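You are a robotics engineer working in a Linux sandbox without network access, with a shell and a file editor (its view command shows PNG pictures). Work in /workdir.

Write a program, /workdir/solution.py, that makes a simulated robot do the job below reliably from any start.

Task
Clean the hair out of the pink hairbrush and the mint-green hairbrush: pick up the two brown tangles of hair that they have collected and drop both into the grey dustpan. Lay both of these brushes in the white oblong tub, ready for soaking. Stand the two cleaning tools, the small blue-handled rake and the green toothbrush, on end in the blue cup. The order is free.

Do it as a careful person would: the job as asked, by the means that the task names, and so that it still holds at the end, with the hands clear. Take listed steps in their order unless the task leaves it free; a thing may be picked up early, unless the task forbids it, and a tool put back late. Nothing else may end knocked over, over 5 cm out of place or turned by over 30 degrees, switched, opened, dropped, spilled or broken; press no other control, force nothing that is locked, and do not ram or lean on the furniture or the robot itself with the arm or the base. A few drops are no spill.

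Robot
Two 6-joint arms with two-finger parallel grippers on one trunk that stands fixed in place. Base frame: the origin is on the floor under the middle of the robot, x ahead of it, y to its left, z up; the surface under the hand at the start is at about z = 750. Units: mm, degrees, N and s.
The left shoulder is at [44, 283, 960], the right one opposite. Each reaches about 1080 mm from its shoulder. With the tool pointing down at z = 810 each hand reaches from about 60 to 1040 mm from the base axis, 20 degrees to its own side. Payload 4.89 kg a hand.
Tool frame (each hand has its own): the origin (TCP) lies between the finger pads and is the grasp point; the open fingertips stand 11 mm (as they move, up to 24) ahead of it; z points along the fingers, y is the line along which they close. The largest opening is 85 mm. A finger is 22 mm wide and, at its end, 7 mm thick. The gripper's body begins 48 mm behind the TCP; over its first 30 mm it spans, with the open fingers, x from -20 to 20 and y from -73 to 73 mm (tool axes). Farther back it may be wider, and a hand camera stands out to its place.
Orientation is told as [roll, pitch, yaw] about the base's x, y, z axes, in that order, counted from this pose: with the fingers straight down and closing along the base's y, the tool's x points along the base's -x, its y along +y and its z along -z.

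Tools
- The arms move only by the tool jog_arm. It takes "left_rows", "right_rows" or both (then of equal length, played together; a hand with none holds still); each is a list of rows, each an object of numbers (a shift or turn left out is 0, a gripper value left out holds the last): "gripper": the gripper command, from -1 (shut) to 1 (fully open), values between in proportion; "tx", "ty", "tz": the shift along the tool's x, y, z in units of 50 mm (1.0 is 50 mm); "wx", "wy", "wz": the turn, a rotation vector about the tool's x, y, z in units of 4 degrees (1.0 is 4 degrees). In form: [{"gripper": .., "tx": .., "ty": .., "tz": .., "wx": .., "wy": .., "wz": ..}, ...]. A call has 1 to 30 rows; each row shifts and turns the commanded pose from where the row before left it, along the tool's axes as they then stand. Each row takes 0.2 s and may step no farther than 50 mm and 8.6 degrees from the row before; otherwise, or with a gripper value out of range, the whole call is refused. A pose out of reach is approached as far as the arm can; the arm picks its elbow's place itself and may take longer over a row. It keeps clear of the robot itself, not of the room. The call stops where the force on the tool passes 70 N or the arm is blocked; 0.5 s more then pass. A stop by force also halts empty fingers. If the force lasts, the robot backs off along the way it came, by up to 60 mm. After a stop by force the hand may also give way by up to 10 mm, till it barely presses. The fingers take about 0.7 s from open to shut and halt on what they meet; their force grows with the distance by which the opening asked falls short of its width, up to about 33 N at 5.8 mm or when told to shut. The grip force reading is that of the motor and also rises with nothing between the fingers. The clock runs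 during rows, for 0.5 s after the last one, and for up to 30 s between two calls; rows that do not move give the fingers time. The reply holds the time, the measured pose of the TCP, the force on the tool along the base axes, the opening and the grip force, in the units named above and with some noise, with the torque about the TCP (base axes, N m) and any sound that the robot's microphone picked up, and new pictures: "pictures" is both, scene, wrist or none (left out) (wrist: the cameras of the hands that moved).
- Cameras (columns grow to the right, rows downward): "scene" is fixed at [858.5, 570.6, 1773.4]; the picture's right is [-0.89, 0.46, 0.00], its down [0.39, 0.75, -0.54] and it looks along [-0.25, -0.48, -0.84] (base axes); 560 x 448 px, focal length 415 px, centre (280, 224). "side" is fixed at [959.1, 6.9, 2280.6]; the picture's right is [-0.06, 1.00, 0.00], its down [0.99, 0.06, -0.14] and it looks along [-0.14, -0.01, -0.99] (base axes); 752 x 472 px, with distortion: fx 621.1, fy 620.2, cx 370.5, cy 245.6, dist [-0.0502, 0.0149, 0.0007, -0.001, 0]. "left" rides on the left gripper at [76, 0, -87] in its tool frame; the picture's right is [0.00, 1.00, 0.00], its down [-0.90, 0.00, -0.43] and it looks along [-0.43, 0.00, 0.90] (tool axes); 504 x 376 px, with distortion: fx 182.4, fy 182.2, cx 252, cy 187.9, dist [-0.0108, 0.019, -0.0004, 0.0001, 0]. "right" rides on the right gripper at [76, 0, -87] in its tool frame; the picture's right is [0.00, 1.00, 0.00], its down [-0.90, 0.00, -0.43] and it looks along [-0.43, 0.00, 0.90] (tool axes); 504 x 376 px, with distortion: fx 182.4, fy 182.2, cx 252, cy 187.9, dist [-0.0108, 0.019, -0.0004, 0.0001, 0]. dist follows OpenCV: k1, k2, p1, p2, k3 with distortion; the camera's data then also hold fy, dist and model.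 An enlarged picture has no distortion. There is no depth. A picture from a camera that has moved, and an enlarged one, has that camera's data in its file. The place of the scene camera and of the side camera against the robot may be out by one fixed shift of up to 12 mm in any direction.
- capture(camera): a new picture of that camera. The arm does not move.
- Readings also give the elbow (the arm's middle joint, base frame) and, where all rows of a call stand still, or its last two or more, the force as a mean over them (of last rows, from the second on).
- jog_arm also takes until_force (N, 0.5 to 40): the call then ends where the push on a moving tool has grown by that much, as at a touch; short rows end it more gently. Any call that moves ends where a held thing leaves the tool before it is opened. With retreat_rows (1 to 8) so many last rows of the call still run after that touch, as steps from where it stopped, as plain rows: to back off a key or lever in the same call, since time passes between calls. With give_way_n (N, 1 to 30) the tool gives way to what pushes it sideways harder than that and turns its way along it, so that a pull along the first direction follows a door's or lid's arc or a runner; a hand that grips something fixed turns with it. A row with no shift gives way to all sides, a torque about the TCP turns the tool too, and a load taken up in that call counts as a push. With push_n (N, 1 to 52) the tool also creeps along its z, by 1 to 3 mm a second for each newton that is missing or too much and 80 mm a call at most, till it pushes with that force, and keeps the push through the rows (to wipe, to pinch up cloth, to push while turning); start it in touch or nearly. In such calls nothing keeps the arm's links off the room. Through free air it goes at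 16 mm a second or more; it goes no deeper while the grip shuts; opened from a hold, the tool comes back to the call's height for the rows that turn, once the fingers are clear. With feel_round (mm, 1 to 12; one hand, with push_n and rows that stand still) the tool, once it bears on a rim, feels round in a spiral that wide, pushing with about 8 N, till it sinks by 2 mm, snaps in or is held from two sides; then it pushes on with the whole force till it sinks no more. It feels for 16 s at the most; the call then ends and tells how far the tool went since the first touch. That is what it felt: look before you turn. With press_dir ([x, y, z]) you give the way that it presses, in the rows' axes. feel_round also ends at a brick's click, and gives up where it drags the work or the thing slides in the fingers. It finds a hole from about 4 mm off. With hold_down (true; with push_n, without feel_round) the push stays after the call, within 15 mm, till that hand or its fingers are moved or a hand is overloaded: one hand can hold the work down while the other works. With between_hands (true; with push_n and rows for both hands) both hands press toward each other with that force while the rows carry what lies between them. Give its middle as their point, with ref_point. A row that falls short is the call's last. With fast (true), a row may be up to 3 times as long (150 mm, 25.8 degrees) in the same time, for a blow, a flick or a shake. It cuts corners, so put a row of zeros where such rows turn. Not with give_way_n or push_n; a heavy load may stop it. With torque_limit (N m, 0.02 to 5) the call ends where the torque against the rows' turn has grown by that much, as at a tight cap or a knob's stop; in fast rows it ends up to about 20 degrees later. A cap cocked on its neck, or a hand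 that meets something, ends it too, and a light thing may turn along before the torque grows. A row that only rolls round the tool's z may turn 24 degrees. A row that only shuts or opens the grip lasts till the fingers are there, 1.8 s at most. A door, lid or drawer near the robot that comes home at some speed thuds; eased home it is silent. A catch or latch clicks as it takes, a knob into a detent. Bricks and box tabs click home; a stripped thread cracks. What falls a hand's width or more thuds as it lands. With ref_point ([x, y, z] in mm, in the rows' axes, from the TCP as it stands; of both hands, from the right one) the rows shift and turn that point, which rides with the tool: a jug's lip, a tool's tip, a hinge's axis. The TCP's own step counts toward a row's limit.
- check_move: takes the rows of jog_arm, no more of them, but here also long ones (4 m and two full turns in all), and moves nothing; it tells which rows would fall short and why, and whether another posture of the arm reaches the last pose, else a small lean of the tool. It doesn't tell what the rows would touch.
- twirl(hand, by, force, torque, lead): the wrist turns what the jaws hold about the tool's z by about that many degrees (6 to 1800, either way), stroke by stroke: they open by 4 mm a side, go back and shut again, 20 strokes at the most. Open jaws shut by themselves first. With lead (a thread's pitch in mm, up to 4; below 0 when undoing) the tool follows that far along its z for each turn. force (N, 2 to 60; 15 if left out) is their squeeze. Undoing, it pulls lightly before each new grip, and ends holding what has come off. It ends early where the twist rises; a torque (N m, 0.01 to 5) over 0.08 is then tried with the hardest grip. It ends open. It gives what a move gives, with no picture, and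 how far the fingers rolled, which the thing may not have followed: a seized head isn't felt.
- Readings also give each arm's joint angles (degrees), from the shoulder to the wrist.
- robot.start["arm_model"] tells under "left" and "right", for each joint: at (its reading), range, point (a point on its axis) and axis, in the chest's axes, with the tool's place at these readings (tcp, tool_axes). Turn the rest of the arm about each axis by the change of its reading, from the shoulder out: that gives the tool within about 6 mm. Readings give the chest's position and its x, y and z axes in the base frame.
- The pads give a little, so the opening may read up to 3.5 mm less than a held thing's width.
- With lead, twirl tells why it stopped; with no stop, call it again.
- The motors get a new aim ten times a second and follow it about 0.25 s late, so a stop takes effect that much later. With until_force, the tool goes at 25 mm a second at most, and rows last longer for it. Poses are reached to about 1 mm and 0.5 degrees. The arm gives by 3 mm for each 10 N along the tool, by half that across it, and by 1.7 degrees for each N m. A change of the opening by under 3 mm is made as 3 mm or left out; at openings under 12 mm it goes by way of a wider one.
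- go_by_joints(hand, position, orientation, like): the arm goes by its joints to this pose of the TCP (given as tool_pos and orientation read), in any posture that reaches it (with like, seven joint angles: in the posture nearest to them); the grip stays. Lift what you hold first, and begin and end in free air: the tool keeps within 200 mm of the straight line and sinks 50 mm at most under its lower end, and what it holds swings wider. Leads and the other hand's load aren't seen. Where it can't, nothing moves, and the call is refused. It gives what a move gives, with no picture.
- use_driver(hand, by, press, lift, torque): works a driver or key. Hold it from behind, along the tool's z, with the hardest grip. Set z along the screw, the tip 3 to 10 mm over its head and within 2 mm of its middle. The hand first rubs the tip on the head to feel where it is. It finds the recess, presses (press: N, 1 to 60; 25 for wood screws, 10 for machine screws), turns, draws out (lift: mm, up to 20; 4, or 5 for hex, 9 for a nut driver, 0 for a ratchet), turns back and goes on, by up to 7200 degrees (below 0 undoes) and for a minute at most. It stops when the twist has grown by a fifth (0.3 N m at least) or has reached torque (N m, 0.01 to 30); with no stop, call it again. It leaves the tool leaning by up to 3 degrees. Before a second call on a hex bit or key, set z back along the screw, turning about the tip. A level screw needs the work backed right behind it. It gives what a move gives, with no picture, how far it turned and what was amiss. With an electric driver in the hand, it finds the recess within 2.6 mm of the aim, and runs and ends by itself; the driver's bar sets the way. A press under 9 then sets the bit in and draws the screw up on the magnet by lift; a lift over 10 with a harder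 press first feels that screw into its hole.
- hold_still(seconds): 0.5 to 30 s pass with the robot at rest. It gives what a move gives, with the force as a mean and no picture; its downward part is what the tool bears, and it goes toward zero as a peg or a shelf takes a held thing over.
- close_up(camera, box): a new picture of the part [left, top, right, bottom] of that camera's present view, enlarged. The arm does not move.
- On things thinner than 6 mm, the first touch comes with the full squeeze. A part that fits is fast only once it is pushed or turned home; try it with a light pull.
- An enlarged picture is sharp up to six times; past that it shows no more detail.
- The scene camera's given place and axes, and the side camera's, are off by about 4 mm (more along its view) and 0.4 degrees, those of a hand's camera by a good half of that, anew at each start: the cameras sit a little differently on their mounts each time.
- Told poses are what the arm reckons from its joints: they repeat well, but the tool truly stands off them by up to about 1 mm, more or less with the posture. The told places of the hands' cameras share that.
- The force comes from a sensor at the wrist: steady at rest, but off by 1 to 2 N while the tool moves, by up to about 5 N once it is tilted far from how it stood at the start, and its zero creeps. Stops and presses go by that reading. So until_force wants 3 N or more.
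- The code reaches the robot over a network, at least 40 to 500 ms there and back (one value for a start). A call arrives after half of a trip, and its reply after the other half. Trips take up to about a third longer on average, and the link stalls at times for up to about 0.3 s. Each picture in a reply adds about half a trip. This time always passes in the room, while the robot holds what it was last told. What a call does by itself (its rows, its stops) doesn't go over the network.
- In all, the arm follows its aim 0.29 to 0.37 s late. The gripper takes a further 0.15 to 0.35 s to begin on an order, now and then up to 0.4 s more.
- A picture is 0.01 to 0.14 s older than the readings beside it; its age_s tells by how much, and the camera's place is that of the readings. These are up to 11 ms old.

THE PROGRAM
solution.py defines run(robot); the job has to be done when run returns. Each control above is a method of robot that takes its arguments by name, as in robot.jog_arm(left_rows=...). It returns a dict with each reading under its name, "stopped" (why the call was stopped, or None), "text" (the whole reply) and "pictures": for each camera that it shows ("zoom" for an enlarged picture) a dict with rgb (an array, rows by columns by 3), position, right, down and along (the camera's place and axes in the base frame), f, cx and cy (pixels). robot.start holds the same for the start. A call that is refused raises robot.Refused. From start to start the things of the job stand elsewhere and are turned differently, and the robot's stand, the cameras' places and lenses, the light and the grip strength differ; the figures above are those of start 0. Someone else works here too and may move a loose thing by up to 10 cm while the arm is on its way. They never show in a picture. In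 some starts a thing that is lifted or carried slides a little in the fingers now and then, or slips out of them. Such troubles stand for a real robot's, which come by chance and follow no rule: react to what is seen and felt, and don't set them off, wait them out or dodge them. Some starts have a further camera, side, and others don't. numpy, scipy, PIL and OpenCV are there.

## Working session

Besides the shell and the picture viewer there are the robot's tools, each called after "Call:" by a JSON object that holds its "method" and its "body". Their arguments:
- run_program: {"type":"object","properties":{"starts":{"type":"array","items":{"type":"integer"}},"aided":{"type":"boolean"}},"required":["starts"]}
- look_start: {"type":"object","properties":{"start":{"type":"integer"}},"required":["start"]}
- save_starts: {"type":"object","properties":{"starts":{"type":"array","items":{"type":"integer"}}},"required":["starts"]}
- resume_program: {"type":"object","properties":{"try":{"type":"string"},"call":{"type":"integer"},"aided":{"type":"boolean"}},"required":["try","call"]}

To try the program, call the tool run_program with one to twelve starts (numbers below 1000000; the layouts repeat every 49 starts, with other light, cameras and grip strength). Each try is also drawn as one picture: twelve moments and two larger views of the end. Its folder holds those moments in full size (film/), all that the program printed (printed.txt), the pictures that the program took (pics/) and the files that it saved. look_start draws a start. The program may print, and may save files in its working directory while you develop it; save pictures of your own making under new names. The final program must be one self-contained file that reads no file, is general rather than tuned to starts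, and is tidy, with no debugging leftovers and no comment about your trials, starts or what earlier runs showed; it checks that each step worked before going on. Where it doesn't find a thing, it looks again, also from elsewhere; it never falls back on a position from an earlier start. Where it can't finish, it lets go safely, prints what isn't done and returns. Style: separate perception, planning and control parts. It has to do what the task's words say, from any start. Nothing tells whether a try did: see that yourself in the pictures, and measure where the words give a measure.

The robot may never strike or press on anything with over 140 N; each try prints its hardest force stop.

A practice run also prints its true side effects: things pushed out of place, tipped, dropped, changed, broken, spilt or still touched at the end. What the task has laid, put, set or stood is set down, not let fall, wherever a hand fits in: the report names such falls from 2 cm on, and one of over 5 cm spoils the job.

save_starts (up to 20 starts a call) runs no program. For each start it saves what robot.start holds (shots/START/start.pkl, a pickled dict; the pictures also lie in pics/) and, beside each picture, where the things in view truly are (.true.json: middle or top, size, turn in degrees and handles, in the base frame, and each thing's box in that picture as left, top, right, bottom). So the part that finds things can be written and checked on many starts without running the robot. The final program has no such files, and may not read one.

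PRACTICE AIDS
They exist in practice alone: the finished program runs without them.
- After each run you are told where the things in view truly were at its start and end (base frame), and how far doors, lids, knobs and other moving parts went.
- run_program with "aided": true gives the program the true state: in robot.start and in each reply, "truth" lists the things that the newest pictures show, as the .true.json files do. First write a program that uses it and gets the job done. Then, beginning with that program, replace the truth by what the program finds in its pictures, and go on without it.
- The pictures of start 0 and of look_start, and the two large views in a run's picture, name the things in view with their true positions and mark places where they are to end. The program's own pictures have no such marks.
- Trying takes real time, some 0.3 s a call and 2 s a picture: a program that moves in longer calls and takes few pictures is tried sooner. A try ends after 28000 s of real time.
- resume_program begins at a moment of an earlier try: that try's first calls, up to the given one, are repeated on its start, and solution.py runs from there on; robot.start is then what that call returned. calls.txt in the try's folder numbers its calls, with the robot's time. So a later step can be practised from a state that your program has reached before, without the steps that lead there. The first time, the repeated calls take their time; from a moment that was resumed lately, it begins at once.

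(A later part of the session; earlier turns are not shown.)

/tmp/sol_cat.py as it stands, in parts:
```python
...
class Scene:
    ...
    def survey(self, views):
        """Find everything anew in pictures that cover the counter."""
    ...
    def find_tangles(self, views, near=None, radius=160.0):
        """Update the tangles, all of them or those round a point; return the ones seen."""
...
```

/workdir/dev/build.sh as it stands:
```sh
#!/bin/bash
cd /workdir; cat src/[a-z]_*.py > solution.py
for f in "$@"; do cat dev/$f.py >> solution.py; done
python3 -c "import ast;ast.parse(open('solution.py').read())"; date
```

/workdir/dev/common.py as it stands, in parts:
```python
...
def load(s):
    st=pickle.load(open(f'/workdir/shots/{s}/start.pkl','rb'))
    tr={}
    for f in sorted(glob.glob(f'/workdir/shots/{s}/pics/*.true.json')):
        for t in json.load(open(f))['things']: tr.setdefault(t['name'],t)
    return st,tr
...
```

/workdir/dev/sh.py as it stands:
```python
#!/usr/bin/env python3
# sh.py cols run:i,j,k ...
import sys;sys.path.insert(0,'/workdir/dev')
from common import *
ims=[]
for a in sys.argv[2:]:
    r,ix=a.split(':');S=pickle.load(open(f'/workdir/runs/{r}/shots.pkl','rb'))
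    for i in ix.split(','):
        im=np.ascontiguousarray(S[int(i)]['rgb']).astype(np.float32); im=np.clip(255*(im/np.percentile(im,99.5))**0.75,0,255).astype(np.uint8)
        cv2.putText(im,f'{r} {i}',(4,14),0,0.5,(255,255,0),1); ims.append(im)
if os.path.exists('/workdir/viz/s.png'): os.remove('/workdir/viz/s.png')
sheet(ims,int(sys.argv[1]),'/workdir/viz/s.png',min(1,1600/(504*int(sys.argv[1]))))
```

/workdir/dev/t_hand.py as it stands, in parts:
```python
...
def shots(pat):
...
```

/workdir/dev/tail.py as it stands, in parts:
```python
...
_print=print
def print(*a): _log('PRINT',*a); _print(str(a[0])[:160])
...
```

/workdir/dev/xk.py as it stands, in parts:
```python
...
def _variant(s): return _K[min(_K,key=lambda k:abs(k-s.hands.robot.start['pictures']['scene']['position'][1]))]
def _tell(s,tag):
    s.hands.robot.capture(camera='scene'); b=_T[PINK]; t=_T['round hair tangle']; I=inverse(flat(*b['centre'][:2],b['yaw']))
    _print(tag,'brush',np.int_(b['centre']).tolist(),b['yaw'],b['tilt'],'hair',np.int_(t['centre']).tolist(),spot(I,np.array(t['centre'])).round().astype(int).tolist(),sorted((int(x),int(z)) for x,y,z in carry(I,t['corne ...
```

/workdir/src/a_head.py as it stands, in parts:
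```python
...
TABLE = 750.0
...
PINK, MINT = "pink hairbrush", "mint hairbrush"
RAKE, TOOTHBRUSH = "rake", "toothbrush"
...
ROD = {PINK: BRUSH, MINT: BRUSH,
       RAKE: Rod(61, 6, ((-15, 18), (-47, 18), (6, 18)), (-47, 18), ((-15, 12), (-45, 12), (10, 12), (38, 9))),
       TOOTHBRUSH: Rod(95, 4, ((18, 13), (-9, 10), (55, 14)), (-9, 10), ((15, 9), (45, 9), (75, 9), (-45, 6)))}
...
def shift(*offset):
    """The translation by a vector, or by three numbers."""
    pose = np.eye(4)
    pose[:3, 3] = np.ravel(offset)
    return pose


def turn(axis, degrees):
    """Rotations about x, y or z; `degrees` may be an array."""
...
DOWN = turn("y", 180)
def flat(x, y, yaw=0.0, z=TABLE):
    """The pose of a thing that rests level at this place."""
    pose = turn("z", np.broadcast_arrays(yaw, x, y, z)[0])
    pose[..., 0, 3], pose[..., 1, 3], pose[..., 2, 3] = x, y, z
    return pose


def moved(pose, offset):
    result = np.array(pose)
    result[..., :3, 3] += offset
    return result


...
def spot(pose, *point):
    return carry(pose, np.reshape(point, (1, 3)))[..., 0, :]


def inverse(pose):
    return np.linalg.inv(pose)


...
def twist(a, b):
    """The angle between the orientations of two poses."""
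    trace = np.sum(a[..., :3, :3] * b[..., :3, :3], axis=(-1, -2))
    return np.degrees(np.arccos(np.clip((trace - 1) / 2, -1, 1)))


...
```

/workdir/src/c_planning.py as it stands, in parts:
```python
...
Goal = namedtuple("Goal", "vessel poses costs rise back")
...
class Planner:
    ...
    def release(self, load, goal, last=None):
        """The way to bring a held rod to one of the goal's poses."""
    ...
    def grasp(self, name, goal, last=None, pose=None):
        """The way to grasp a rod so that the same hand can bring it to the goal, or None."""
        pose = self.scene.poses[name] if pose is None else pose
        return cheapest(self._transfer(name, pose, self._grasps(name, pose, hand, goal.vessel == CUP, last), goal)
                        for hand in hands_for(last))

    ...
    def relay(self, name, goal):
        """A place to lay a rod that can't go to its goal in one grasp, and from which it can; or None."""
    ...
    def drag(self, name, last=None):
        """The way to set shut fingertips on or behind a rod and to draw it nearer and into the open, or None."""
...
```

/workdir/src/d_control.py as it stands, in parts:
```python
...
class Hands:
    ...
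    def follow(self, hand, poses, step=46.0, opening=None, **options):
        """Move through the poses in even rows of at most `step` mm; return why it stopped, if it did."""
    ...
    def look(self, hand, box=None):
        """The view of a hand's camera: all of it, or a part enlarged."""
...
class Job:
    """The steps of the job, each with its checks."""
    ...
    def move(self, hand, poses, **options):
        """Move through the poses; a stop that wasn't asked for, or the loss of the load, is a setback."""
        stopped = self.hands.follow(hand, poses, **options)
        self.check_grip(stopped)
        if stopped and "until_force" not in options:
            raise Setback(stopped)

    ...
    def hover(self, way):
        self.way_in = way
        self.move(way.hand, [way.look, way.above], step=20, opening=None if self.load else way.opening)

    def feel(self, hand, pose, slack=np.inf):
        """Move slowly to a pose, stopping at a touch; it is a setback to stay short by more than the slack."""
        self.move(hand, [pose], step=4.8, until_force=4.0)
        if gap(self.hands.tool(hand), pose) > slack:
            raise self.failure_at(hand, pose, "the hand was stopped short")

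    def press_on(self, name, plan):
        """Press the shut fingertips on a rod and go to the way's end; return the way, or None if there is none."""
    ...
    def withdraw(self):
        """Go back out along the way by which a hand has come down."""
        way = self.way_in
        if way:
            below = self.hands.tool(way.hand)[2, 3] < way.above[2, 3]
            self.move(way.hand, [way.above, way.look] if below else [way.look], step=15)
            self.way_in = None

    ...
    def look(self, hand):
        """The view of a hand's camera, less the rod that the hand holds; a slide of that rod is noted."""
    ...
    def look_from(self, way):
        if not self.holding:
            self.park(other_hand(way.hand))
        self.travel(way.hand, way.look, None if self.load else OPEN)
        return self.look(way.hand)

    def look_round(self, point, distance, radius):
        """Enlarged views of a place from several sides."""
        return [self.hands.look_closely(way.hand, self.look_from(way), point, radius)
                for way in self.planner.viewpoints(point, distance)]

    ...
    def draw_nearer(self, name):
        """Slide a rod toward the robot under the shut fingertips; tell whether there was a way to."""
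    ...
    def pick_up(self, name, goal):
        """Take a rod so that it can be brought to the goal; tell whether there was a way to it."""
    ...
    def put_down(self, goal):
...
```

Call:
{"method": "run_program", "body": {"starts": [46,95,144,193], "aided": true}}

```text
start 46: the program ran to its end; ended at 47 s after 28 calls; force stops 0; side effects: pink brush is still touched; picture: runs/036_start46/film.png
truly, at the start (base frame, mm): round hair tangle middle [1134.0, -65.0, 780.0]; dustpan middle [583.0, -1.0, 782.0], turned -85.0 degrees; long hair tangle middle [830.0, 178.0, 794.0]; pink hairbrush middle [1043.0, -111.0, 764.0], turned 25.0 degrees; soaking tub top [703.0, 473.0, 753.0], turned 11.0 degrees; mint hairbrush middle [846.0, 150.0, 764.0], turned 130.0 degrees; brush-cleaning rake middle [480.0, 386.0, 757.0], turned -161.0 degrees; plastic cup middle [778.0, -267.0, 800.0], turned 100.0 degrees; old toothbrush middle [519.0, 235.0, 758.0], turned 7.0 degrees; soaking tub middle [703.0, 473.0, 787.0], turned 11.0 degrees
truly, at the end (base frame, mm): round hair tangle middle [1132.0, -31.0, 755.0]; dustpan middle [583.0, -1.0, 782.0], turned -85.0 degrees; long hair tangle middle [830.0, 178.0, 794.0]; pink hairbrush middle [1022.0, -120.0, 764.0], turned 25.0 degrees; soaking tub top [703.0, 473.0, 753.0], turned 11.0 degrees; mint hairbrush middle [846.0, 150.0, 764.0], turned 130.0 degrees; brush-cleaning rake middle [480.0, 386.0, 757.0], turned -161.0 degrees; plastic cup middle [778.0, -267.0, 800.0], turned 100.0 degrees; old toothbrush middle [519.0, 235.0, 758.0], turned 7.0 degrees
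pressed brush [1043, -111, 764] 25.0 0 hair [1134, -65, 780] [102, 3, 30] [(84, 33), (118, 27)]
pull 2 brush [1041, -111, 764] 25.0 0 hair [1134, -62, 779] [105, 5, 29] [(89, 32), (121, 25)]
pull 2 brush [1040, -112, 764] 25.0 0 hair [1132, -31, 755] [118, 35, 5] [(99, 7), (133, 4)]
pull 2 brush [1038, -113, 764] 25.0 0 hair [1132, -31, 755] [120, 35, 5] [(101, 7), (135, 4)]
pull 3 brush [1035, -114, 764] 25.0 0 hair [1132, -31, 755] [123, 34, 5] [(104, 7), (139, 4)]
pull 5 brush [1031, -116, 764] 25.0 0 hair [1132, -31, 755] [127, 34, 5] [(108, 7), (143, 4)]
pull 10 brush [1022, -120, 764] 25.0 0 hair [1132, -31, 755] [137, 34, 5] [(118, 7), (153, 4)]
The job is done.

start 95: the program ran to its end; ended at 58 s after 30 calls; force stops 0; side effects: pink brush is still touched; picture: runs/036_start95/film.png
truly, at the start (base frame, mm): round hair tangle middle [1134.0, -65.0, 780.0]; dustpan middle [583.0, -1.0, 782.0], turned -85.0 degrees; long hair tangle middle [830.0, 177.0, 794.0]; pink hairbrush middle [1043.0, -111.0, 764.0], turned 25.0 degrees; soaking tub top [703.0, 473.0, 753.0], turned 11.0 degrees; mint hairbrush middle [846.0, 150.0, 764.0], turned 130.0 degrees; brush-cleaning rake middle [480.0, 386.0, 757.0], turned -161.0 degrees; plastic cup middle [778.0, -267.0, 800.0], turned 100.0 degrees; old toothbrush middle [519.0, 235.0, 758.0], turned 7.0 degrees; soaking tub middle [703.0, 473.0, 787.0], turned 11.0 degrees
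truly, at the end (base frame, mm): round hair tangle middle [1133.0, -30.0, 755.0]; dustpan middle [583.0, -1.0, 782.0], turned -85.0 degrees; long hair tangle middle [830.0, 177.0, 794.0]; pink hairbrush middle [982.0, -140.0, 792.0], turned 25.0 degrees; soaking tub top [703.0, 473.0, 753.0], turned 11.0 degrees; mint hairbrush middle [846.0, 150.0, 764.0], turned 130.0 degrees; brush-cleaning rake middle [480.0, 386.0, 757.0], turned -161.0 degrees; plastic cup middle [778.0, -267.0, 800.0], turned 100.0 degrees; old toothbrush middle [519.0, 235.0, 758.0], turned 7.0 degrees; top right table drawer middle [606.0, -44.0, 619.0], slid to 0.0 (shut 0.0, open 344.0)
truly, parts that move: top right table drawer slides from 0 (shut) to 344 (open) mm: 0 at the start, 0 to 0 on the way, 0 at the end
grasp [-4.  0.  6.] 44.0
down brush [1043, -111, 764] 25.0 0 hair [1134, -65, 780] [102, 3, 30] [(84, 33), (118, 27)]
shut brush [1042, -110, 764] 25.0 0 hair [1134, -65, 780] [102, 2, 30] [(85, 33), (118, 27)]
pitch 1 brush [1043, -110, 766] 25.0 1 hair [1134, -32, 763] [115, 32, 13] [(100, 18), (131, 4)]
pitch 2 brush [1042, -111, 768] 25.0 2 hair [1133, -30, 755] [117, 35, 5] [(101, 6), (132, 4)]
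pitch 4 brush [1042, -111, 772] 26.0 3 hair [1133, -30, 755] [117, 33, 5] [(101, 6), (133, 4)]
pitch 8 brush [1039, -111, 781] 25.0 8 hair [1133, -30, 755] [119, 34, 5] [(103, 6), (135, 4)]
pitch 15 brush [1036, -114, 792] 25.0 14 hair [1133, -30, 755] [123, 35, 5] [(107, 6), (139, 4)]
away brush [982, -140, 792] 25.0 14 hair [1133, -30, 755] [183, 36, 5] [(167, 6), (199, 4)]
The job is done.

start 144: the program ran to its end; ended at 46 s after 22 calls; force stops 0; side effects: beaker was pushed out of place; pink brush is still touched; beaker is still touched; picture: runs/036_start144/film.png
truly, at the start (base frame, mm): round hair tangle middle [1134.0, -65.0, 780.0]; dustpan middle [583.0, -1.0, 782.0], turned -85.0 degrees; long hair tangle middle [830.0, 178.0, 794.0]; pink hairbrush middle [1043.0, -111.0, 764.0], turned 25.0 degrees; soaking tub top [703.0, 473.0, 753.0], turned 11.0 degrees; mint hairbrush middle [846.0, 149.0, 764.0], turned 130.0 degrees; brush-cleaning rake middle [480.0, 386.0, 757.0], turned -161.0 degrees; plastic cup middle [778.0, -267.0, 800.0], turned 100.0 degrees; old toothbrush middle [519.0, 235.0, 758.0], turned 7.0 degrees; soaking tub middle [703.0, 473.0, 787.0], turned 11.0 degrees
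truly, at the end (base frame, mm): round hair tangle middle [1101.0, 16.0, 756.0]; dustpan middle [583.0, -1.0, 782.0], turned -85.0 degrees; long hair tangle middle [830.0, 178.0, 794.0]; pink hairbrush middle [981.0, -140.0, 793.0], turned 25.0 degrees; soaking tub top [703.0, 473.0, 753.0], turned 11.0 degrees; mint hairbrush middle [846.0, 149.0, 764.0], turned 130.0 degrees; brush-cleaning rake middle [480.0, 386.0, 757.0], turned -161.0 degrees; plastic cup middle [717.0, -291.0, 800.0], turned 92.0 degrees; old toothbrush middle [519.0, 235.0, 758.0], turned 7.0 degrees
grasp [-4.  0.  6.] 44.0
down brush [1043, -111, 764] 25.0 0 hair [1134, -65, 780] [102, 3, 30] [(84, 33), (117, 27)]
shut brush [1042, -110, 765] 25.0 0 hair [1134, -64, 779] [103, 3, 29] [(86, 33), (119, 27)]
quick pitch brush [1035, -114, 794] 25.0 15 hair [1113, -33, 796] [105, 40, 46] [(88, 42), (122, 39)]
away brush [981, -140, 793] 25.0 15 hair [1101, 16, 756] [175, 91, 6] [(157, 6), (187, 9)]
The job is done.

start 193: the program ran to its end; ended at 54 s after 28 calls; force stops 0; side effects: pink brush is still touched; picture: runs/036_start193/film.png
truly, at the start (base frame, mm): round hair tangle middle [1134.0, -65.0, 780.0]; dustpan middle [583.0, -1.0, 782.0], turned -85.0 degrees; long hair tangle middle [830.0, 177.0, 794.0]; pink hairbrush middle [1043.0, -111.0, 764.0], turned 25.0 degrees; soaking tub top [703.0, 473.0, 753.0], turned 11.0 degrees; mint hairbrush middle [846.0, 150.0, 764.0], turned 130.0 degrees; brush-cleaning rake middle [480.0, 386.0, 757.0], turned -161.0 degrees; plastic cup middle [778.0, -267.0, 800.0], turned 100.0 degrees; old toothbrush middle [519.0, 235.0, 758.0], turned 7.0 degrees
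truly, at the end (base frame, mm): round hair tangle middle [1133.0, -35.0, 755.0]; dustpan middle [583.0, -1.0, 782.0], turned -85.0 degrees; long hair tangle middle [830.0, 177.0, 794.0]; pink hairbrush middle [989.0, -176.0, 765.0], turned 25.0 degrees; soaking tub top [703.0, 473.0, 753.0], turned 11.0 degrees; mint hairbrush middle [846.0, 150.0, 764.0], turned 130.0 degrees; brush-cleaning rake middle [480.0, 386.0, 757.0], turned -161.0 degrees; plastic cup middle [778.0, -267.0, 800.0], turned 100.0 degrees; old toothbrush middle [519.0, 235.0, 758.0], turned 7.0 degrees; top right table drawer middle [606.0, -44.0, 619.0], slid to 0.0 (shut 0.0, open 344.0)
truly, parts that move: top right table drawer slides from 0 (shut) to 344 (open) mm: 0 at the start, 0 to 0 on the way, 0 at the end
grasp [-4. -0.  6.] 44.0
down brush [1043, -111, 764] 25.0 0 hair [1134, -65, 780] [102, 3, 30] [(84, 33), (118, 27)]
shut brush [1042, -110, 764] 25.0 0 hair [1134, -65, 780] [102, 2, 30] [(84, 33), (118, 27)]
along wall 5 brush [1042, -115, 764] 25.0 0 hair [1133, -35, 755] [116, 34, 5] [(98, 7), (132, 4)]
along wall 10 brush [1043, -120, 764] 25.0 0 hair [1133, -35, 755] [117, 39, 5] [(99, 7), (134, 4)]
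along wall 20 brush [1042, -131, 765] 25.0 0 hair [1133, -35, 755] [123, 49, 5] [(104, 7), (139, 4)]
along wall 40 brush [1043, -150, 765] 25.0 1 hair [1133, -35, 755] [130, 66, 5] [(112, 7), (146, 4)]
away brush [989, -176, 765] 25.0 0 hair [1133, -35, 755] [190, 67, 5] [(171, 7), (206, 4)]
The job is done.
```

```bash
cd /workdir/dev && cat > x1.py <<'E'

def _short_run(s):
    s.survey(); v=_variant(s); H=s.hands
    if v<2:
        def plan(name,last):
            w=s.planner.drag(name,last); return w._replace(end=w.touch)
        way=s.press_on(PINK,plan); ax=s.scene.poses[PINK][:3,0]
        for d in [[1.5*ax]*5,[np.array([0.7,2.5,0])]*4][v]+[-5*ax,-5*ax,-40*ax]:
            tool=H.tool(way.hand); H.follow(way.hand,[moved(tool,d)],step=2,push_n=6,press_dir=(-tool[2,:3]).tolist(),hold_down=True); _tell(s,'%s F%s'%(d[:2].round(),H.reading['right_wrist_force'][0]))
        s.withdraw(); _tell(s,'off')
    else:
        s.draw_nearer(PINK); _tell(s,'drawn')
        s.scene.tangles=[t for t in s.scene.tangles if t.support==MINT]
        place=np.array([1130,-50,750.]); t=s.scene.find_tangles(s.look_round(place,200,170),near=place)[0]; _print(t)
        name=[RAKE,PINK][v-2]; L=ROD[name].half_length
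        pitch=np.array([25,20,15]); poses=flat(t.point[0]-12,t.point[1],0,TABLE+22)@turn('y',pitch)@shift(-L,0,0)
        goal=Goal(None,poses,25.-pitch,20,40)
        for _ in range(2):
            if s.planner.grasp(name,goal): break
            g=s.planner.relay(name,goal); _print('relay',g is not None); s.pick_up(name,g); s.put_down(g)
        s.pick_up(name,goal); _print('held',spot(inverse(s.load.pose),0,0,24).round(),twist(s.load.pose,DOWN).round())
        way=s.planner.release(s.load,goal); h=way.hand; s.look_from(way); s.hover(way); s.feel(h,way.touch)
        s.feel(h,moved(way.touch,(34,0,0))); s.look(h); _print(h,'tip',spot(H.tool(h)@s.load.pose,L,0,0).round(),H.reading[h+'_wrist_force'],H.reading[h+'_orientation'])
        s.feel(h,moved(H.tool(h),(-3,0,0))); s.feel(h,moved(H.tool(h),(0,0,-22))); s.look(h); _tell(s,'down')
        for d in (20,50,80): s.move(h,[moved(H.tool(h),(-d,0,0))],step=8); _tell(s,'pull %d'%d)
        s.look(h)
    return []
Job.run=_short_run
E
cd .. && dev/build.sh tail xk x1
```

```text
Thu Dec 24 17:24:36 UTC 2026
```

Call:
{"method": "run_program", "body": {"starts": [46,95,144,193], "aided": true}}

```text
start 46: the program ran to its end; ended at 52 s after 33 calls; force stops 0; side effects: none; picture: runs/037_start46/film.png
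truly, at the start (base frame, mm): round hair tangle middle [1134.0, -65.0, 780.0]; dustpan middle [583.0, -1.0, 782.0], turned -85.0 degrees; long hair tangle middle [830.0, 178.0, 794.0]; pink hairbrush middle [1043.0, -111.0, 764.0], turned 25.0 degrees; soaking tub top [703.0, 473.0, 753.0], turned 11.0 degrees; mint hairbrush middle [846.0, 150.0, 764.0], turned 130.0 degrees; brush-cleaning rake middle [480.0, 386.0, 757.0], turned -161.0 degrees; plastic cup middle [778.0, -267.0, 800.0], turned 100.0 degrees; old toothbrush middle [519.0, 235.0, 758.0], turned 7.0 degrees; soaking tub middle [703.0, 473.0, 787.0], turned 11.0 degrees
truly, at the end (base frame, mm): round hair tangle middle [1131.0, -40.0, 755.0]; dustpan middle [583.0, -1.0, 782.0], turned -85.0 degrees; long hair tangle middle [830.0, 178.0, 794.0]; pink hairbrush middle [1003.0, -127.0, 764.0], turned 26.0 degrees; soaking tub top [703.0, 473.0, 753.0], turned 11.0 degrees; mint hairbrush middle [846.0, 150.0, 764.0], turned 130.0 degrees; brush-cleaning rake middle [480.0, 386.0, 757.0], turned -161.0 degrees; plastic cup middle [778.0, -267.0, 800.0], turned 100.0 degrees; old toothbrush middle [519.0, 235.0, 758.0], turned 7.0 degrees
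[1. 1.] F-4.4 brush [1043, -111, 764] 26.0 0 hair [1134, -65, 780] [102, 1, 30] [(84, 33), (118, 27)]
[1. 1.] F-3.0 brush [1043, -111, 764] 26.0 0 hair [1134, -65, 780] [102, 1, 30] [(84, 33), (118, 27)]
[1. 1.] F-3.1 brush [1043, -111, 764] 26.0 0 hair [1134, -65, 780] [102, 1, 30] [(84, 33), (118, 27)]
[1. 1.] F-3.2 brush [1043, -110, 764] 26.0 0 hair [1134, -65, 780] [102, 1, 30] [(84, 33), (117, 27)]
[1. 1.] F-3.2 brush [1043, -110, 764] 26.0 0 hair [1134, -65, 780] [102, 1, 30] [(84, 33), (117, 27)]
[-5. -2.] F0.5 brush [1040, -111, 764] 26.0 0 hair [1134, -61, 778] [106, 4, 28] [(90, 32), (122, 25)]
[-5. -2.] F1.2 brush [1035, -114, 764] 26.0 0 hair [1131, -40, 755] [119, 24, 5] [(101, 6), (134, 4)]
[-37. -16.] F1.0 brush [999, -129, 764] 26.0 0 hair [1131, -40, 755] [158, 22, 5] [(140, 6), (173, 4)]
off brush [1003, -127, 764] 26.0 0 hair [1131, -40, 755] [153, 22, 5] [(135, 6), (169, 4)]
The job is done.

start 95: the program ran to its end; ended at 60 s after 31 calls; force stops 0; side effects: none; picture: runs/037_start95/film.png
truly, at the start (base frame, mm): round hair tangle middle [1134.0, -65.0, 780.0]; dustpan middle [583.0, -1.0, 782.0], turned -85.0 degrees; long hair tangle middle [830.0, 177.0, 794.0]; pink hairbrush middle [1043.0, -111.0, 764.0], turned 25.0 degrees; soaking tub top [703.0, 473.0, 753.0], turned 11.0 degrees; mint hairbrush middle [846.0, 150.0, 764.0], turned 130.0 degrees; brush-cleaning rake middle [480.0, 386.0, 757.0], turned -161.0 degrees; plastic cup middle [778.0, -267.0, 800.0], turned 100.0 degrees; old toothbrush middle [519.0, 235.0, 758.0], turned 7.0 degrees; soaking tub middle [703.0, 473.0, 787.0], turned 11.0 degrees
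truly, at the end (base frame, mm): round hair tangle middle [1133.0, -22.0, 755.0]; dustpan middle [583.0, -1.0, 782.0], turned -85.0 degrees; long hair tangle middle [830.0, 177.0, 794.0]; pink hairbrush middle [1004.0, -118.0, 764.0], turned 27.0 degrees; soaking tub top [703.0, 473.0, 753.0], turned 11.0 degrees; mint hairbrush middle [846.0, 150.0, 764.0], turned 130.0 degrees; brush-cleaning rake middle [480.0, 386.0, 757.0], turned -161.0 degrees; plastic cup middle [778.0, -267.0, 800.0], turned 100.0 degrees; old toothbrush middle [519.0, 235.0, 758.0], turned 7.0 degrees
truly, parts that move: top right table drawer slides from 0 (shut) to 344 (open) mm: 0 at the start, 0 to 0 on the way, 0 at the end
[1. 2.] F-1.8 brush [1043, -109, 764] 26.0 0 hair [1134, -62, 779] [102, 2, 29] [(86, 33), (118, 27)]
[1. 2.] F-1.5 brush [1044, -106, 764] 27.0 0 hair [1133, -25, 755] [116, 32, 5] [(99, 7), (133, 4)]
[1. 2.] F-1.0 brush [1044, -103, 764] 27.0 1 hair [1133, -25, 755] [115, 29, 5] [(98, 7), (131, 4)]
[1. 2.] F-1.1 brush [1044, -101, 764] 27.0 3 hair [1133, -23, 755] [115, 29, 5] [(96, 7), (130, 4)]
[-5. -2.] F1.2 brush [1040, -102, 764] 27.0 0 hair [1133, -22, 755] [119, 29, 5] [(100, 7), (135, 4)]
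[-5. -2.] F0.9 brush [1036, -103, 764] 27.0 0 hair [1133, -22, 755] [123, 28, 5] [(104, 7), (139, 4)]
[-37. -16.] F0.3 brush [999, -119, 764] 27.0 0 hair [1133, -22, 755] [163, 26, 5] [(145, 7), (179, 4)]
off brush [1004, -118, 764] 27.0 0 hair [1133, -22, 755] [159, 27, 5] [(140, 7), (175, 4)]
The job is done.

start 144: the program ran to its end; ended at 141 s after 74 calls; force stops 0; side effects: hair rake is still touched; picture: runs/037_start144/film.png
truly, at the start (base frame, mm): round hair tangle middle [1134.0, -65.0, 780.0]; dustpan middle [583.0, -1.0, 782.0], turned -85.0 degrees; long hair tangle middle [830.0, 178.0, 794.0]; pink hairbrush middle [1043.0, -111.0, 764.0], turned 25.0 degrees; soaking tub top [703.0, 473.0, 753.0], turned 11.0 degrees; mint hairbrush middle [846.0, 149.0, 764.0], turned 130.0 degrees; brush-cleaning rake middle [480.0, 386.0, 757.0], turned -161.0 degrees; plastic cup middle [778.0, -267.0, 800.0], turned 100.0 degrees; old toothbrush middle [519.0, 235.0, 758.0], turned 7.0 degrees; soaking tub middle [703.0, 473.0, 787.0], turned 11.0 degrees
truly, at the end (base frame, mm): round hair tangle middle [978.0, -46.0, 753.0]; dustpan middle [583.0, -1.0, 782.0], turned -85.0 degrees; long hair tangle middle [830.0, 178.0, 794.0]; pink hairbrush middle [951.0, -151.0, 764.0], turned 25.0 degrees; soaking tub top [703.0, 473.0, 753.0], turned 11.0 degrees; mint hairbrush middle [846.0, 149.0, 764.0], turned 130.0 degrees; brush-cleaning rake middle [929.0, -49.0, 774.0], turned 1.0 degrees; plastic cup middle [778.0, -267.0, 800.0], turned 100.0 degrees; old toothbrush middle [519.0, 235.0, 758.0], turned 7.0 degrees
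truly, parts that move: centre table drawer slides from 0 (shut) to 344 (open) mm: 0 at the start, 0 to 0 on the way, 0 at the end
drawn brush [951, -151, 764] 25.0 0 hair [1127, -46, 755] [204, 21, 5] [(187, 6), (220, 4)]
Tangle(point=array([1124.62818936,  -48.67823119,  756.        ]), support=None)
relay True
held [-41.   0.   9.] 180.0
right tip [1140.  -49.  773.] [1.0, -0.2, -0.5] [-0.4, 35.5, 179.9]
down brush [951, -151, 764] 25.0 0 hair [1127, -46, 754] [204, 21, 4] [(187, 9), (220, 2)]
pull 20 brush [951, -151, 764] 25.0 0 hair [1107, -46, 753] [186, 29, 3] [(168, 6), (202, 4)]
pull 50 brush [951, -151, 764] 25.0 0 hair [1058, -46, 753] [141, 50, 3] [(123, 6), (158, 4)]
pull 80 brush [951, -151, 764] 25.0 0 hair [978, -46, 753] [69, 84, 3] [(52, 5), (85, 4)]
The job is done.

start 193: the program ran to its end; ended at 116 s after 69 calls; force stops 0; side effects: pink brush is still touched; picture: runs/037_start193/film.png
truly, at the start (base frame, mm): round hair tangle middle [1134.0, -65.0, 780.0]; dustpan middle [583.0, -1.0, 782.0], turned -85.0 degrees; long hair tangle middle [830.0, 177.0, 794.0]; pink hairbrush middle [1043.0, -111.0, 764.0], turned 25.0 degrees; soaking tub top [703.0, 473.0, 753.0], turned 11.0 degrees; mint hairbrush middle [846.0, 150.0, 764.0], turned 130.0 degrees; brush-cleaning rake middle [480.0, 386.0, 757.0], turned -161.0 degrees; plastic cup middle [778.0, -267.0, 800.0], turned 100.0 degrees; old toothbrush middle [519.0, 235.0, 758.0], turned 7.0 degrees
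truly, at the end (base frame, mm): round hair tangle middle [1074.0, -22.0, 755.0]; dustpan middle [583.0, -1.0, 782.0], turned -85.0 degrees; long hair tangle middle [830.0, 177.0, 794.0]; pink hairbrush middle [887.0, -54.0, 793.0], turned 0.0 degrees; soaking tub top [703.0, 473.0, 753.0], turned 11.0 degrees; mint hairbrush middle [846.0, 150.0, 764.0], turned 130.0 degrees; brush-cleaning rake middle [480.0, 386.0, 757.0], turned -161.0 degrees; plastic cup middle [778.0, -267.0, 800.0], turned 100.0 degrees; old toothbrush middle [519.0, 235.0, 758.0], turned 7.0 degrees; top right table drawer middle [606.0, -44.0, 619.0], slid to 0.0 (shut 0.0, open 344.0); middle right table drawer middle [606.0, -44.0, 448.0], slid to 0.0 (shut 0.0, open 344.0)
truly, parts that move: top right table drawer slides from 0 (shut) to 344 (open) mm: 0 at the start, 0 to 0 on the way, 0 at the end; middle right table drawer slides from 0 (shut) to 344 (open) mm: 0 at the start, 0 to 0 on the way, 0 at the end
drawn brush [951, -151, 764] 25.0 0 hair [1129, -50, 755] [204, 16, 5] [(189, 6), (218, 4)]
Tangle(point=array([1124.01485752,  -55.74840786,  756.        ]), support=None)
relay True
held [-28.  -0.   7.] 40.0
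right tip [1144.  -52.  779.] [-0.9, -2.5, 0.8] [-0.1, -25.2, 0.5]
down brush [1037, -55, 793] 0.0 14 hair [1129, -48, 753] [92, 7, 3] [(74, 5), (109, 3)]
pull 20 brush [1017, -56, 793] 0.0 14 hair [1115, -45, 753] [98, 11, 3] [(80, 4), (115, 4)]
pull 50 brush [967, -54, 793] 0.0 14 hair [1074, -22, 755] [107, 32, 5] [(88, 6), (119, 4)]
pull 80 brush [887, -54, 793] 0.0 14 hair [1074, -22, 755] [187, 32, 5] [(168, 6), (198, 4)]
The job is done.
```

```bash
cd /workdir && tail -32 runs/037_start144/log.txt | grep -v -E "capture scene|TRUTH" | cut -c1-230; echo; grep -E "tangles \[|PRINT" runs/034_start46/log.txt | sed 's/ true .*//' | cut -c1-150 | head -32; cd dev; n=$(python3 -c "
import pickle;S=pickle.load(open('../runs/037_start144/shots.pkl','rb'));print(','.join([str(i) for i,p in enumerate(S) if p['cam']!='scene'][-4:]+[str(len(S)-4)]))"); python3 sh.py 3 037_start144:$n
```

```text
 105.2  243 #53 capture right pick_up/home_in shot 22
 105.2  251 #54 jog r 6 pick_up/feel [687.0, 231.7, 773.2] [0, 50, -61] w 40.0 F [-1.6, 0.5, -0.6] 
 109.1  254 #55 jog r 1 pick_up [687.5, 231.2, 774.3] [0, 50, -61] w 17.9 F [-1.4, -0.4, 3.0] 
 110.7  259 #56 jog r 7 pick_up/withdraw [709.7, 193.1, 863.2] [0, 50, -61] w 17.9 F [-1.3, 0.8, -1.7] 
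 112.9  275 #57 jog r 30  [952.1, -19.7, 893.5] [-19, 22, 149] w 17.9 F [0.7, 0.1, -0.2] 
 119.8  281 #58 jog r 4  [986.2, -49.1, 883.4] [0, 35, 180] w 17.9 F [1.5, -0.4, -0.4] 
 121.5  282 #59 capture right  shot 23
 121.5  289 #60 jog r 3 hover [1002.7, -48.4, 847.4] [0, 35, 180] w 17.9 F [1.3, -0.5, -0.4] 
 123.9  294 #61 jog r 5 feel [1002.9, -48.4, 826.2] [0, 35, 180] w 17.9 F [0.9, -0.1, -0.5] 
 125.7  300 #62 jog r 8 feel [1030.2, -49.3, 826.9] [0, 36, 180] w 17.9 F [1.0, -0.2, -0.5] 
 128.1  301 #63 capture right  shot 24
 128.1  306 #64 jog r 1 feel [1028.0, -49.6, 826.0] [0, 35, 180] w 17.9 F [1.7, -0.6, -0.7] 
 130.2  310 #65 jog r 5 feel [1028.1, -49.5, 804.7] [0, 36, 180] w 17.9 F [1.7, -0.4, 1.0] 
 132.0  312 #66 capture right  shot 25
 132.0  324 #68 jog r 3  [1007.7, -49.3, 805.2] [0, 35, -180] w 17.9 F [1.9, -0.2, 0.7] 
 134.6  334 #70 jog r 7  [958.5, -49.4, 805.5] [0, 35, -180] w 17.9 F [1.9, -0.3, 0.5] 
 137.1  345 #72 jog r 11  [878.5, -49.6, 805.6] [0, 35, -180] w 17.9 F [1.6, -0.1, -0.1] 
 140.5  349 #74 capture right  shot 30
 140.5  350 PRINT The job is done.

   8.8   44       tangles [([831, 179, 794], 'mint hairbrush'), ([1128, -70, 780], 'pink hairbrush')]
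 102.2  195 PRINT hair tangle: it is no longer where it was
 116.5  235       tangles [([831, 180, 794], 'mint hairbrush')]
 133.8  271 #53 jog l 12 survey/search_tangles [862.8, 169.9, 958.2] [0, -10, -17] w 85.1 F [0.3, 0.4, 0.0] 
 136.9  277 #56 jog l 2 survey/search_tangles [874.0, 250.4, 951.2] [0, 0, -18] w 85.1 F [-0.1, 0.0, -0.5] 
 138.8  282 #59 jog l 4 survey/search_tangles [826.3, 97.3, 948.9] [0, 0, -18] w 85.1 F [0.1, 0.4, 0.1] 
 140.9  286       tangles [([833, 178, 794], 'mint hairbrush')]
 145.5  300 #63 jog r 17 survey/search_tangles [886.3, -115.4, 961.4] [0, -10, 20] w 84.7 F [-0.2, -0.2, -0.1] 
 150.5  306 #66 jog r 3 survey/search_tangles [811.1, -54.6, 950.3] [0, -10, 20] w 84.7 F [0.2, -0.5, -0.1] 
 152.4  312 #69 jog r 4 survey/search_tangles [866.0, -204.9, 949.4] [0, -10, 20] w 84.7 F [-0.2, 0.0, -0.3] 
 154.5  315       tangles []
 158.9  329 #73 jog l 18 survey/search_tangles [639.2, -94.4, 947.0] [0, 0, -42] w 85.1 F [-0.7, -0.3, 0.3] 
 163.4  335 #76 jog l 3 survey/search_tangles [655.1, -2.9, 949.8] [0, 0, -42] w 85.1 F [-0.4, 0.0, -0.5] 
 166.1  341 #79 jog l 4 survey/search_tangles [548.8, -121.9, 950.5] [0, 0, -42] w 85.1 F [-0.5, 0.3, -0.2] 
 169.1  344       tangles []
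 169.1  350 #82 jog l 15 survey/search_tangles [818.6, 489.3, 949.7] [0, 0, 5] w 85.1 F [-0.7, -0.2, -0.4] 
 174.2  355 #85 jog l 3 survey/search_tangles [764.2, 564.4, 950.0] [0, 0, 6] w 85.1 F [-0.3, 0.4, -0.4] 
 176.1  361 #88 jog l 4 survey/search_tangles [778.0, 405.9, 948.8] [0, 0, 5] w 85.1 F [0.5, -0.3, -0.1] 
 179.1  364       tangles []
 232.7  539       tangles [([638, -63, 760], 'dustpan')]
 232.7  539 PRINT hair tangle: not both are seen in the dustpan
 243.0  575       tangles [([639, -63, 760], 'dustpan'), ([1126, -44, 756], None)]
 260.1  600 #125 jog r 10 survey/search_tangles [1022.8, -79.7, 933.1] [0, -50, 19] w 84.7 F [-1.1, -0.5, 1.1] 
 262.8  604 #128 jog r 2 survey/search_tangles [993.8, -6.5, 915.1] [0, -40, 20] w 84.7 F [-0.3, -0.8, 0.8] 
 264.6  609 #131 jog r 4 survey/search_tangles [1047.0, -156.4, 915.0] [0, -40, 20] w 84.7 F [-0.5, -0.6, 0.7] 
 267.5  611       tangles [([1127, -46, 756], None)]
 308.5  695 PRINT hair tangle: there is no way to pinch it
 319.6  729       tangles [([639, -62, 760], 'dustpan'), ([1131, -49, 756], None)]
 335.2  754 #160 jog r 10 survey/search_tangles [1027.6, -84.2, 931.1] [0, -50, 19] w 84.7 F [-0.3, -0.7, 0.9] 
 338.0  758 #163 jog r 2 survey/search_tangles [997.9, -11.4, 915.8] [0, -40, 19] w 84.7 F [-0.2, -0.9, 0.3] 
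 339.6  762 #166 jog r 4 survey/search_tangles [1050.3, -161.6, 916.2] [0, -40, 19] w 84.7 F [-0.2, -0.1, 0.2] 
 341.7  765       tangles [([1127, -47, 756], None)]
```

View /workdir/viz/s.png

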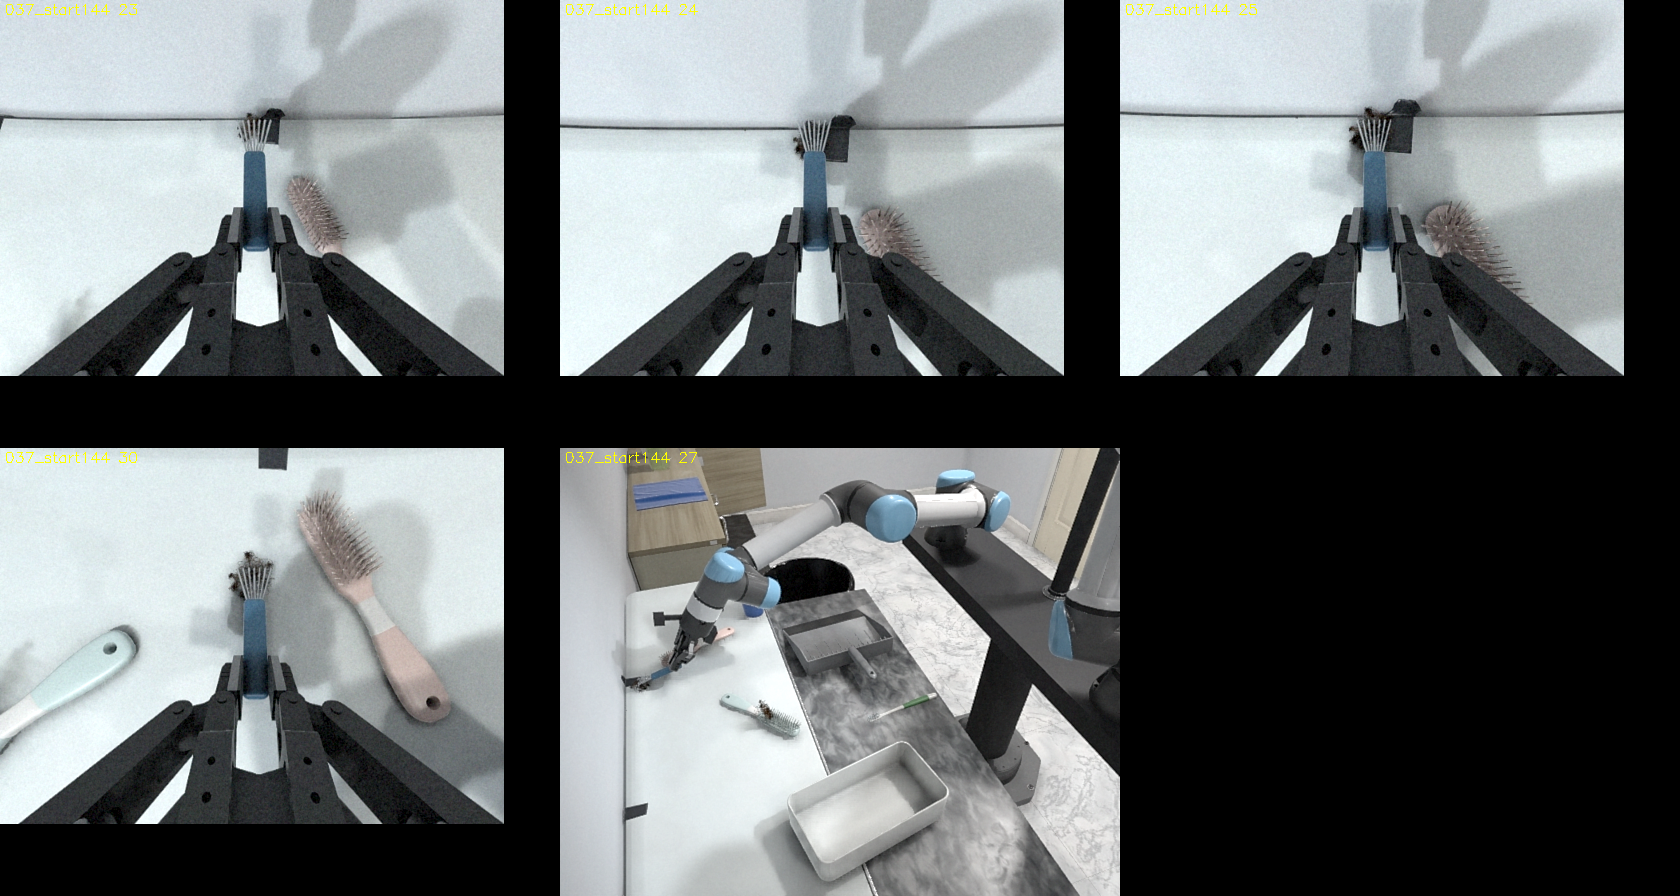

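```bash
cd /workdir; ls; ls dev src bak | head -120; wc -l src/*; cat dev/build.sh; cat dev/x1.py dev/xk.py
```

```text
bak
dev
pics
runs
shots
solution.py
src
start0
viz
bak:
src_0146
v012
v013
v016
v019
v021
v022
v024
v026
v027
v028
v029
v030

dev:
build.sh
common.py
draw.py
e1.py
e10.py
e11.py
e2.py
e3.py
e4.py
e5.py
e6.py
e7.py
e8.py
e9.py
ed.py
exp1.py
exp2.py
keys.py
layouts.py
lg.sh
lib0.py
lint.py
mk_hand.py
mkexp.py
sab.py
sab2.py
sab3.py
sh.py
t2.py
t3.py
t_111.py
t_berth.py
t_cal.py
t_cal0.py
t_cal2.py
t_case.py
t_case2.py
t_conf.py
t_counter.py
t_cup.py
t_dbg.py
t_hair.py
t_hand.py
t_inhand.py
t_mask.py
t_noway.py
t_pinch.py
t_plan.py
t_prof.py
t_reach.py
t_slide.py
t_slide10.py
t_slide2.py
t_slide3.py
t_slide4.py
t_slide5.py
t_slide6.py
t_slide7.py
t_slide8.py
t_slide9.py
t_slips.py
t_still.py
t_stress.py
t_survey.py
t_tubreach.py
tail.py
x1.py
xk.py

src:
a_head.py
b_perception.py
c_planning.py
d_control.py
  162 src/a_head.py
  569 src/b_perception.py
  644 src/c_planning.py
  544 src/d_control.py
 1919 total
#!/bin/bash
cd /workdir; cat src/[a-z]_*.py > solution.py
for f in "$@"; do cat dev/$f.py >> solution.py; done
python3 -c "import ast;ast.parse(open('solution.py').read())"; date

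def _short_run(s):
    s.survey(); v=_variant(s); H=s.hands
    if v<2:
        def plan(name,last):
            w=s.planner.drag(name,last); return w._replace(end=w.touch)
        way=s.press_on(PINK,plan); ax=s.scene.poses[PINK][:3,0]
        for d in [[1.5*ax]*5,[np.array([0.7,2.5,0])]*4][v]+[-5*ax,-5*ax,-40*ax]:
            tool=H.tool(way.hand); H.follow(way.hand,[moved(tool,d)],step=2,push_n=6,press_dir=(-tool[2,:3]).tolist(),hold_down=True); _tell(s,'%s F%s'%(d[:2].round(),H.reading['right_wrist_force'][0]))
        s.withdraw(); _tell(s,'off')
    else:
        s.draw_nearer(PINK); _tell(s,'drawn')
        s.scene.tangles=[t for t in s.scene.tangles if t.support==MINT]
        place=np.array([1130,-50,750.]); t=s.scene.find_tangles(s.look_round(place,200,170),near=place)[0]; _print(t)
        name=[RAKE,PINK][v-2]; L=ROD[name].half_length
        pitch=np.array([25,20,15]); poses=flat(t.point[0]-12,t.point[1],0,TABLE+22)@turn('y',pitch)@shift(-L,0,0)
        goal=Goal(None,poses,25.-pitch,20,40)
        for _ in range(2):
            if s.planner.grasp(name,goal): break
            g=s.planner.relay(name,goal); _print('relay',g is not None); s.pick_up(name,g); s.put_down(g)
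        s.pick_up(name,goal); _print('held',spot(inverse(s.load.pose),0,0,24).round(),twist(s.load.pose,DOWN).round())
        way=s.planner.release(s.load,goal); h=way.hand; s.look_from(way); s.hover(way); s.feel(h,way.touch)
        s.feel(h,moved(way.touch,(34,0,0))); s.look(h); _print(h,'tip',spot(H.tool(h)@s.load.pose,L,0,0).round(),H.reading[h+'_wrist_force'],H.reading[h+'_orientation'])
        s.feel(h,moved(H.tool(h),(-3,0,0))); s.feel(h,moved(H.tool(h),(0,0,-22))); s.look(h); _tell(s,'down')
        for d in (20,50,80): s.move(h,[moved(H.tool(h),(-d,0,0))],step=8); _tell(s,'pull %d'%d)
        s.look(h)
    return []
Job.run=_short_run

_K={980: 0, -606: 1, 897: 2, 976: 3}

def _variant(s): return _K[min(_K,key=lambda k:abs(k-s.hands.robot.start['pictures']['scene']['position'][1]))]
def _tell(s,tag):
    s.hands.robot.capture(camera='scene'); b=_T[PINK]; t=_T['round hair tangle']; I=inverse(flat(*b['centre'][:2],b['yaw']))
    _print(tag,'brush',np.int_(b['centre']).tolist(),b['yaw'],b['tilt'],'hair',np.int_(t['centre']).tolist(),spot(I,np.array(t['centre'])).round().astype(int).tolist(),sorted((int(x),int(z)) for x,y,z in carry(I,t['corners']))[::3])
```

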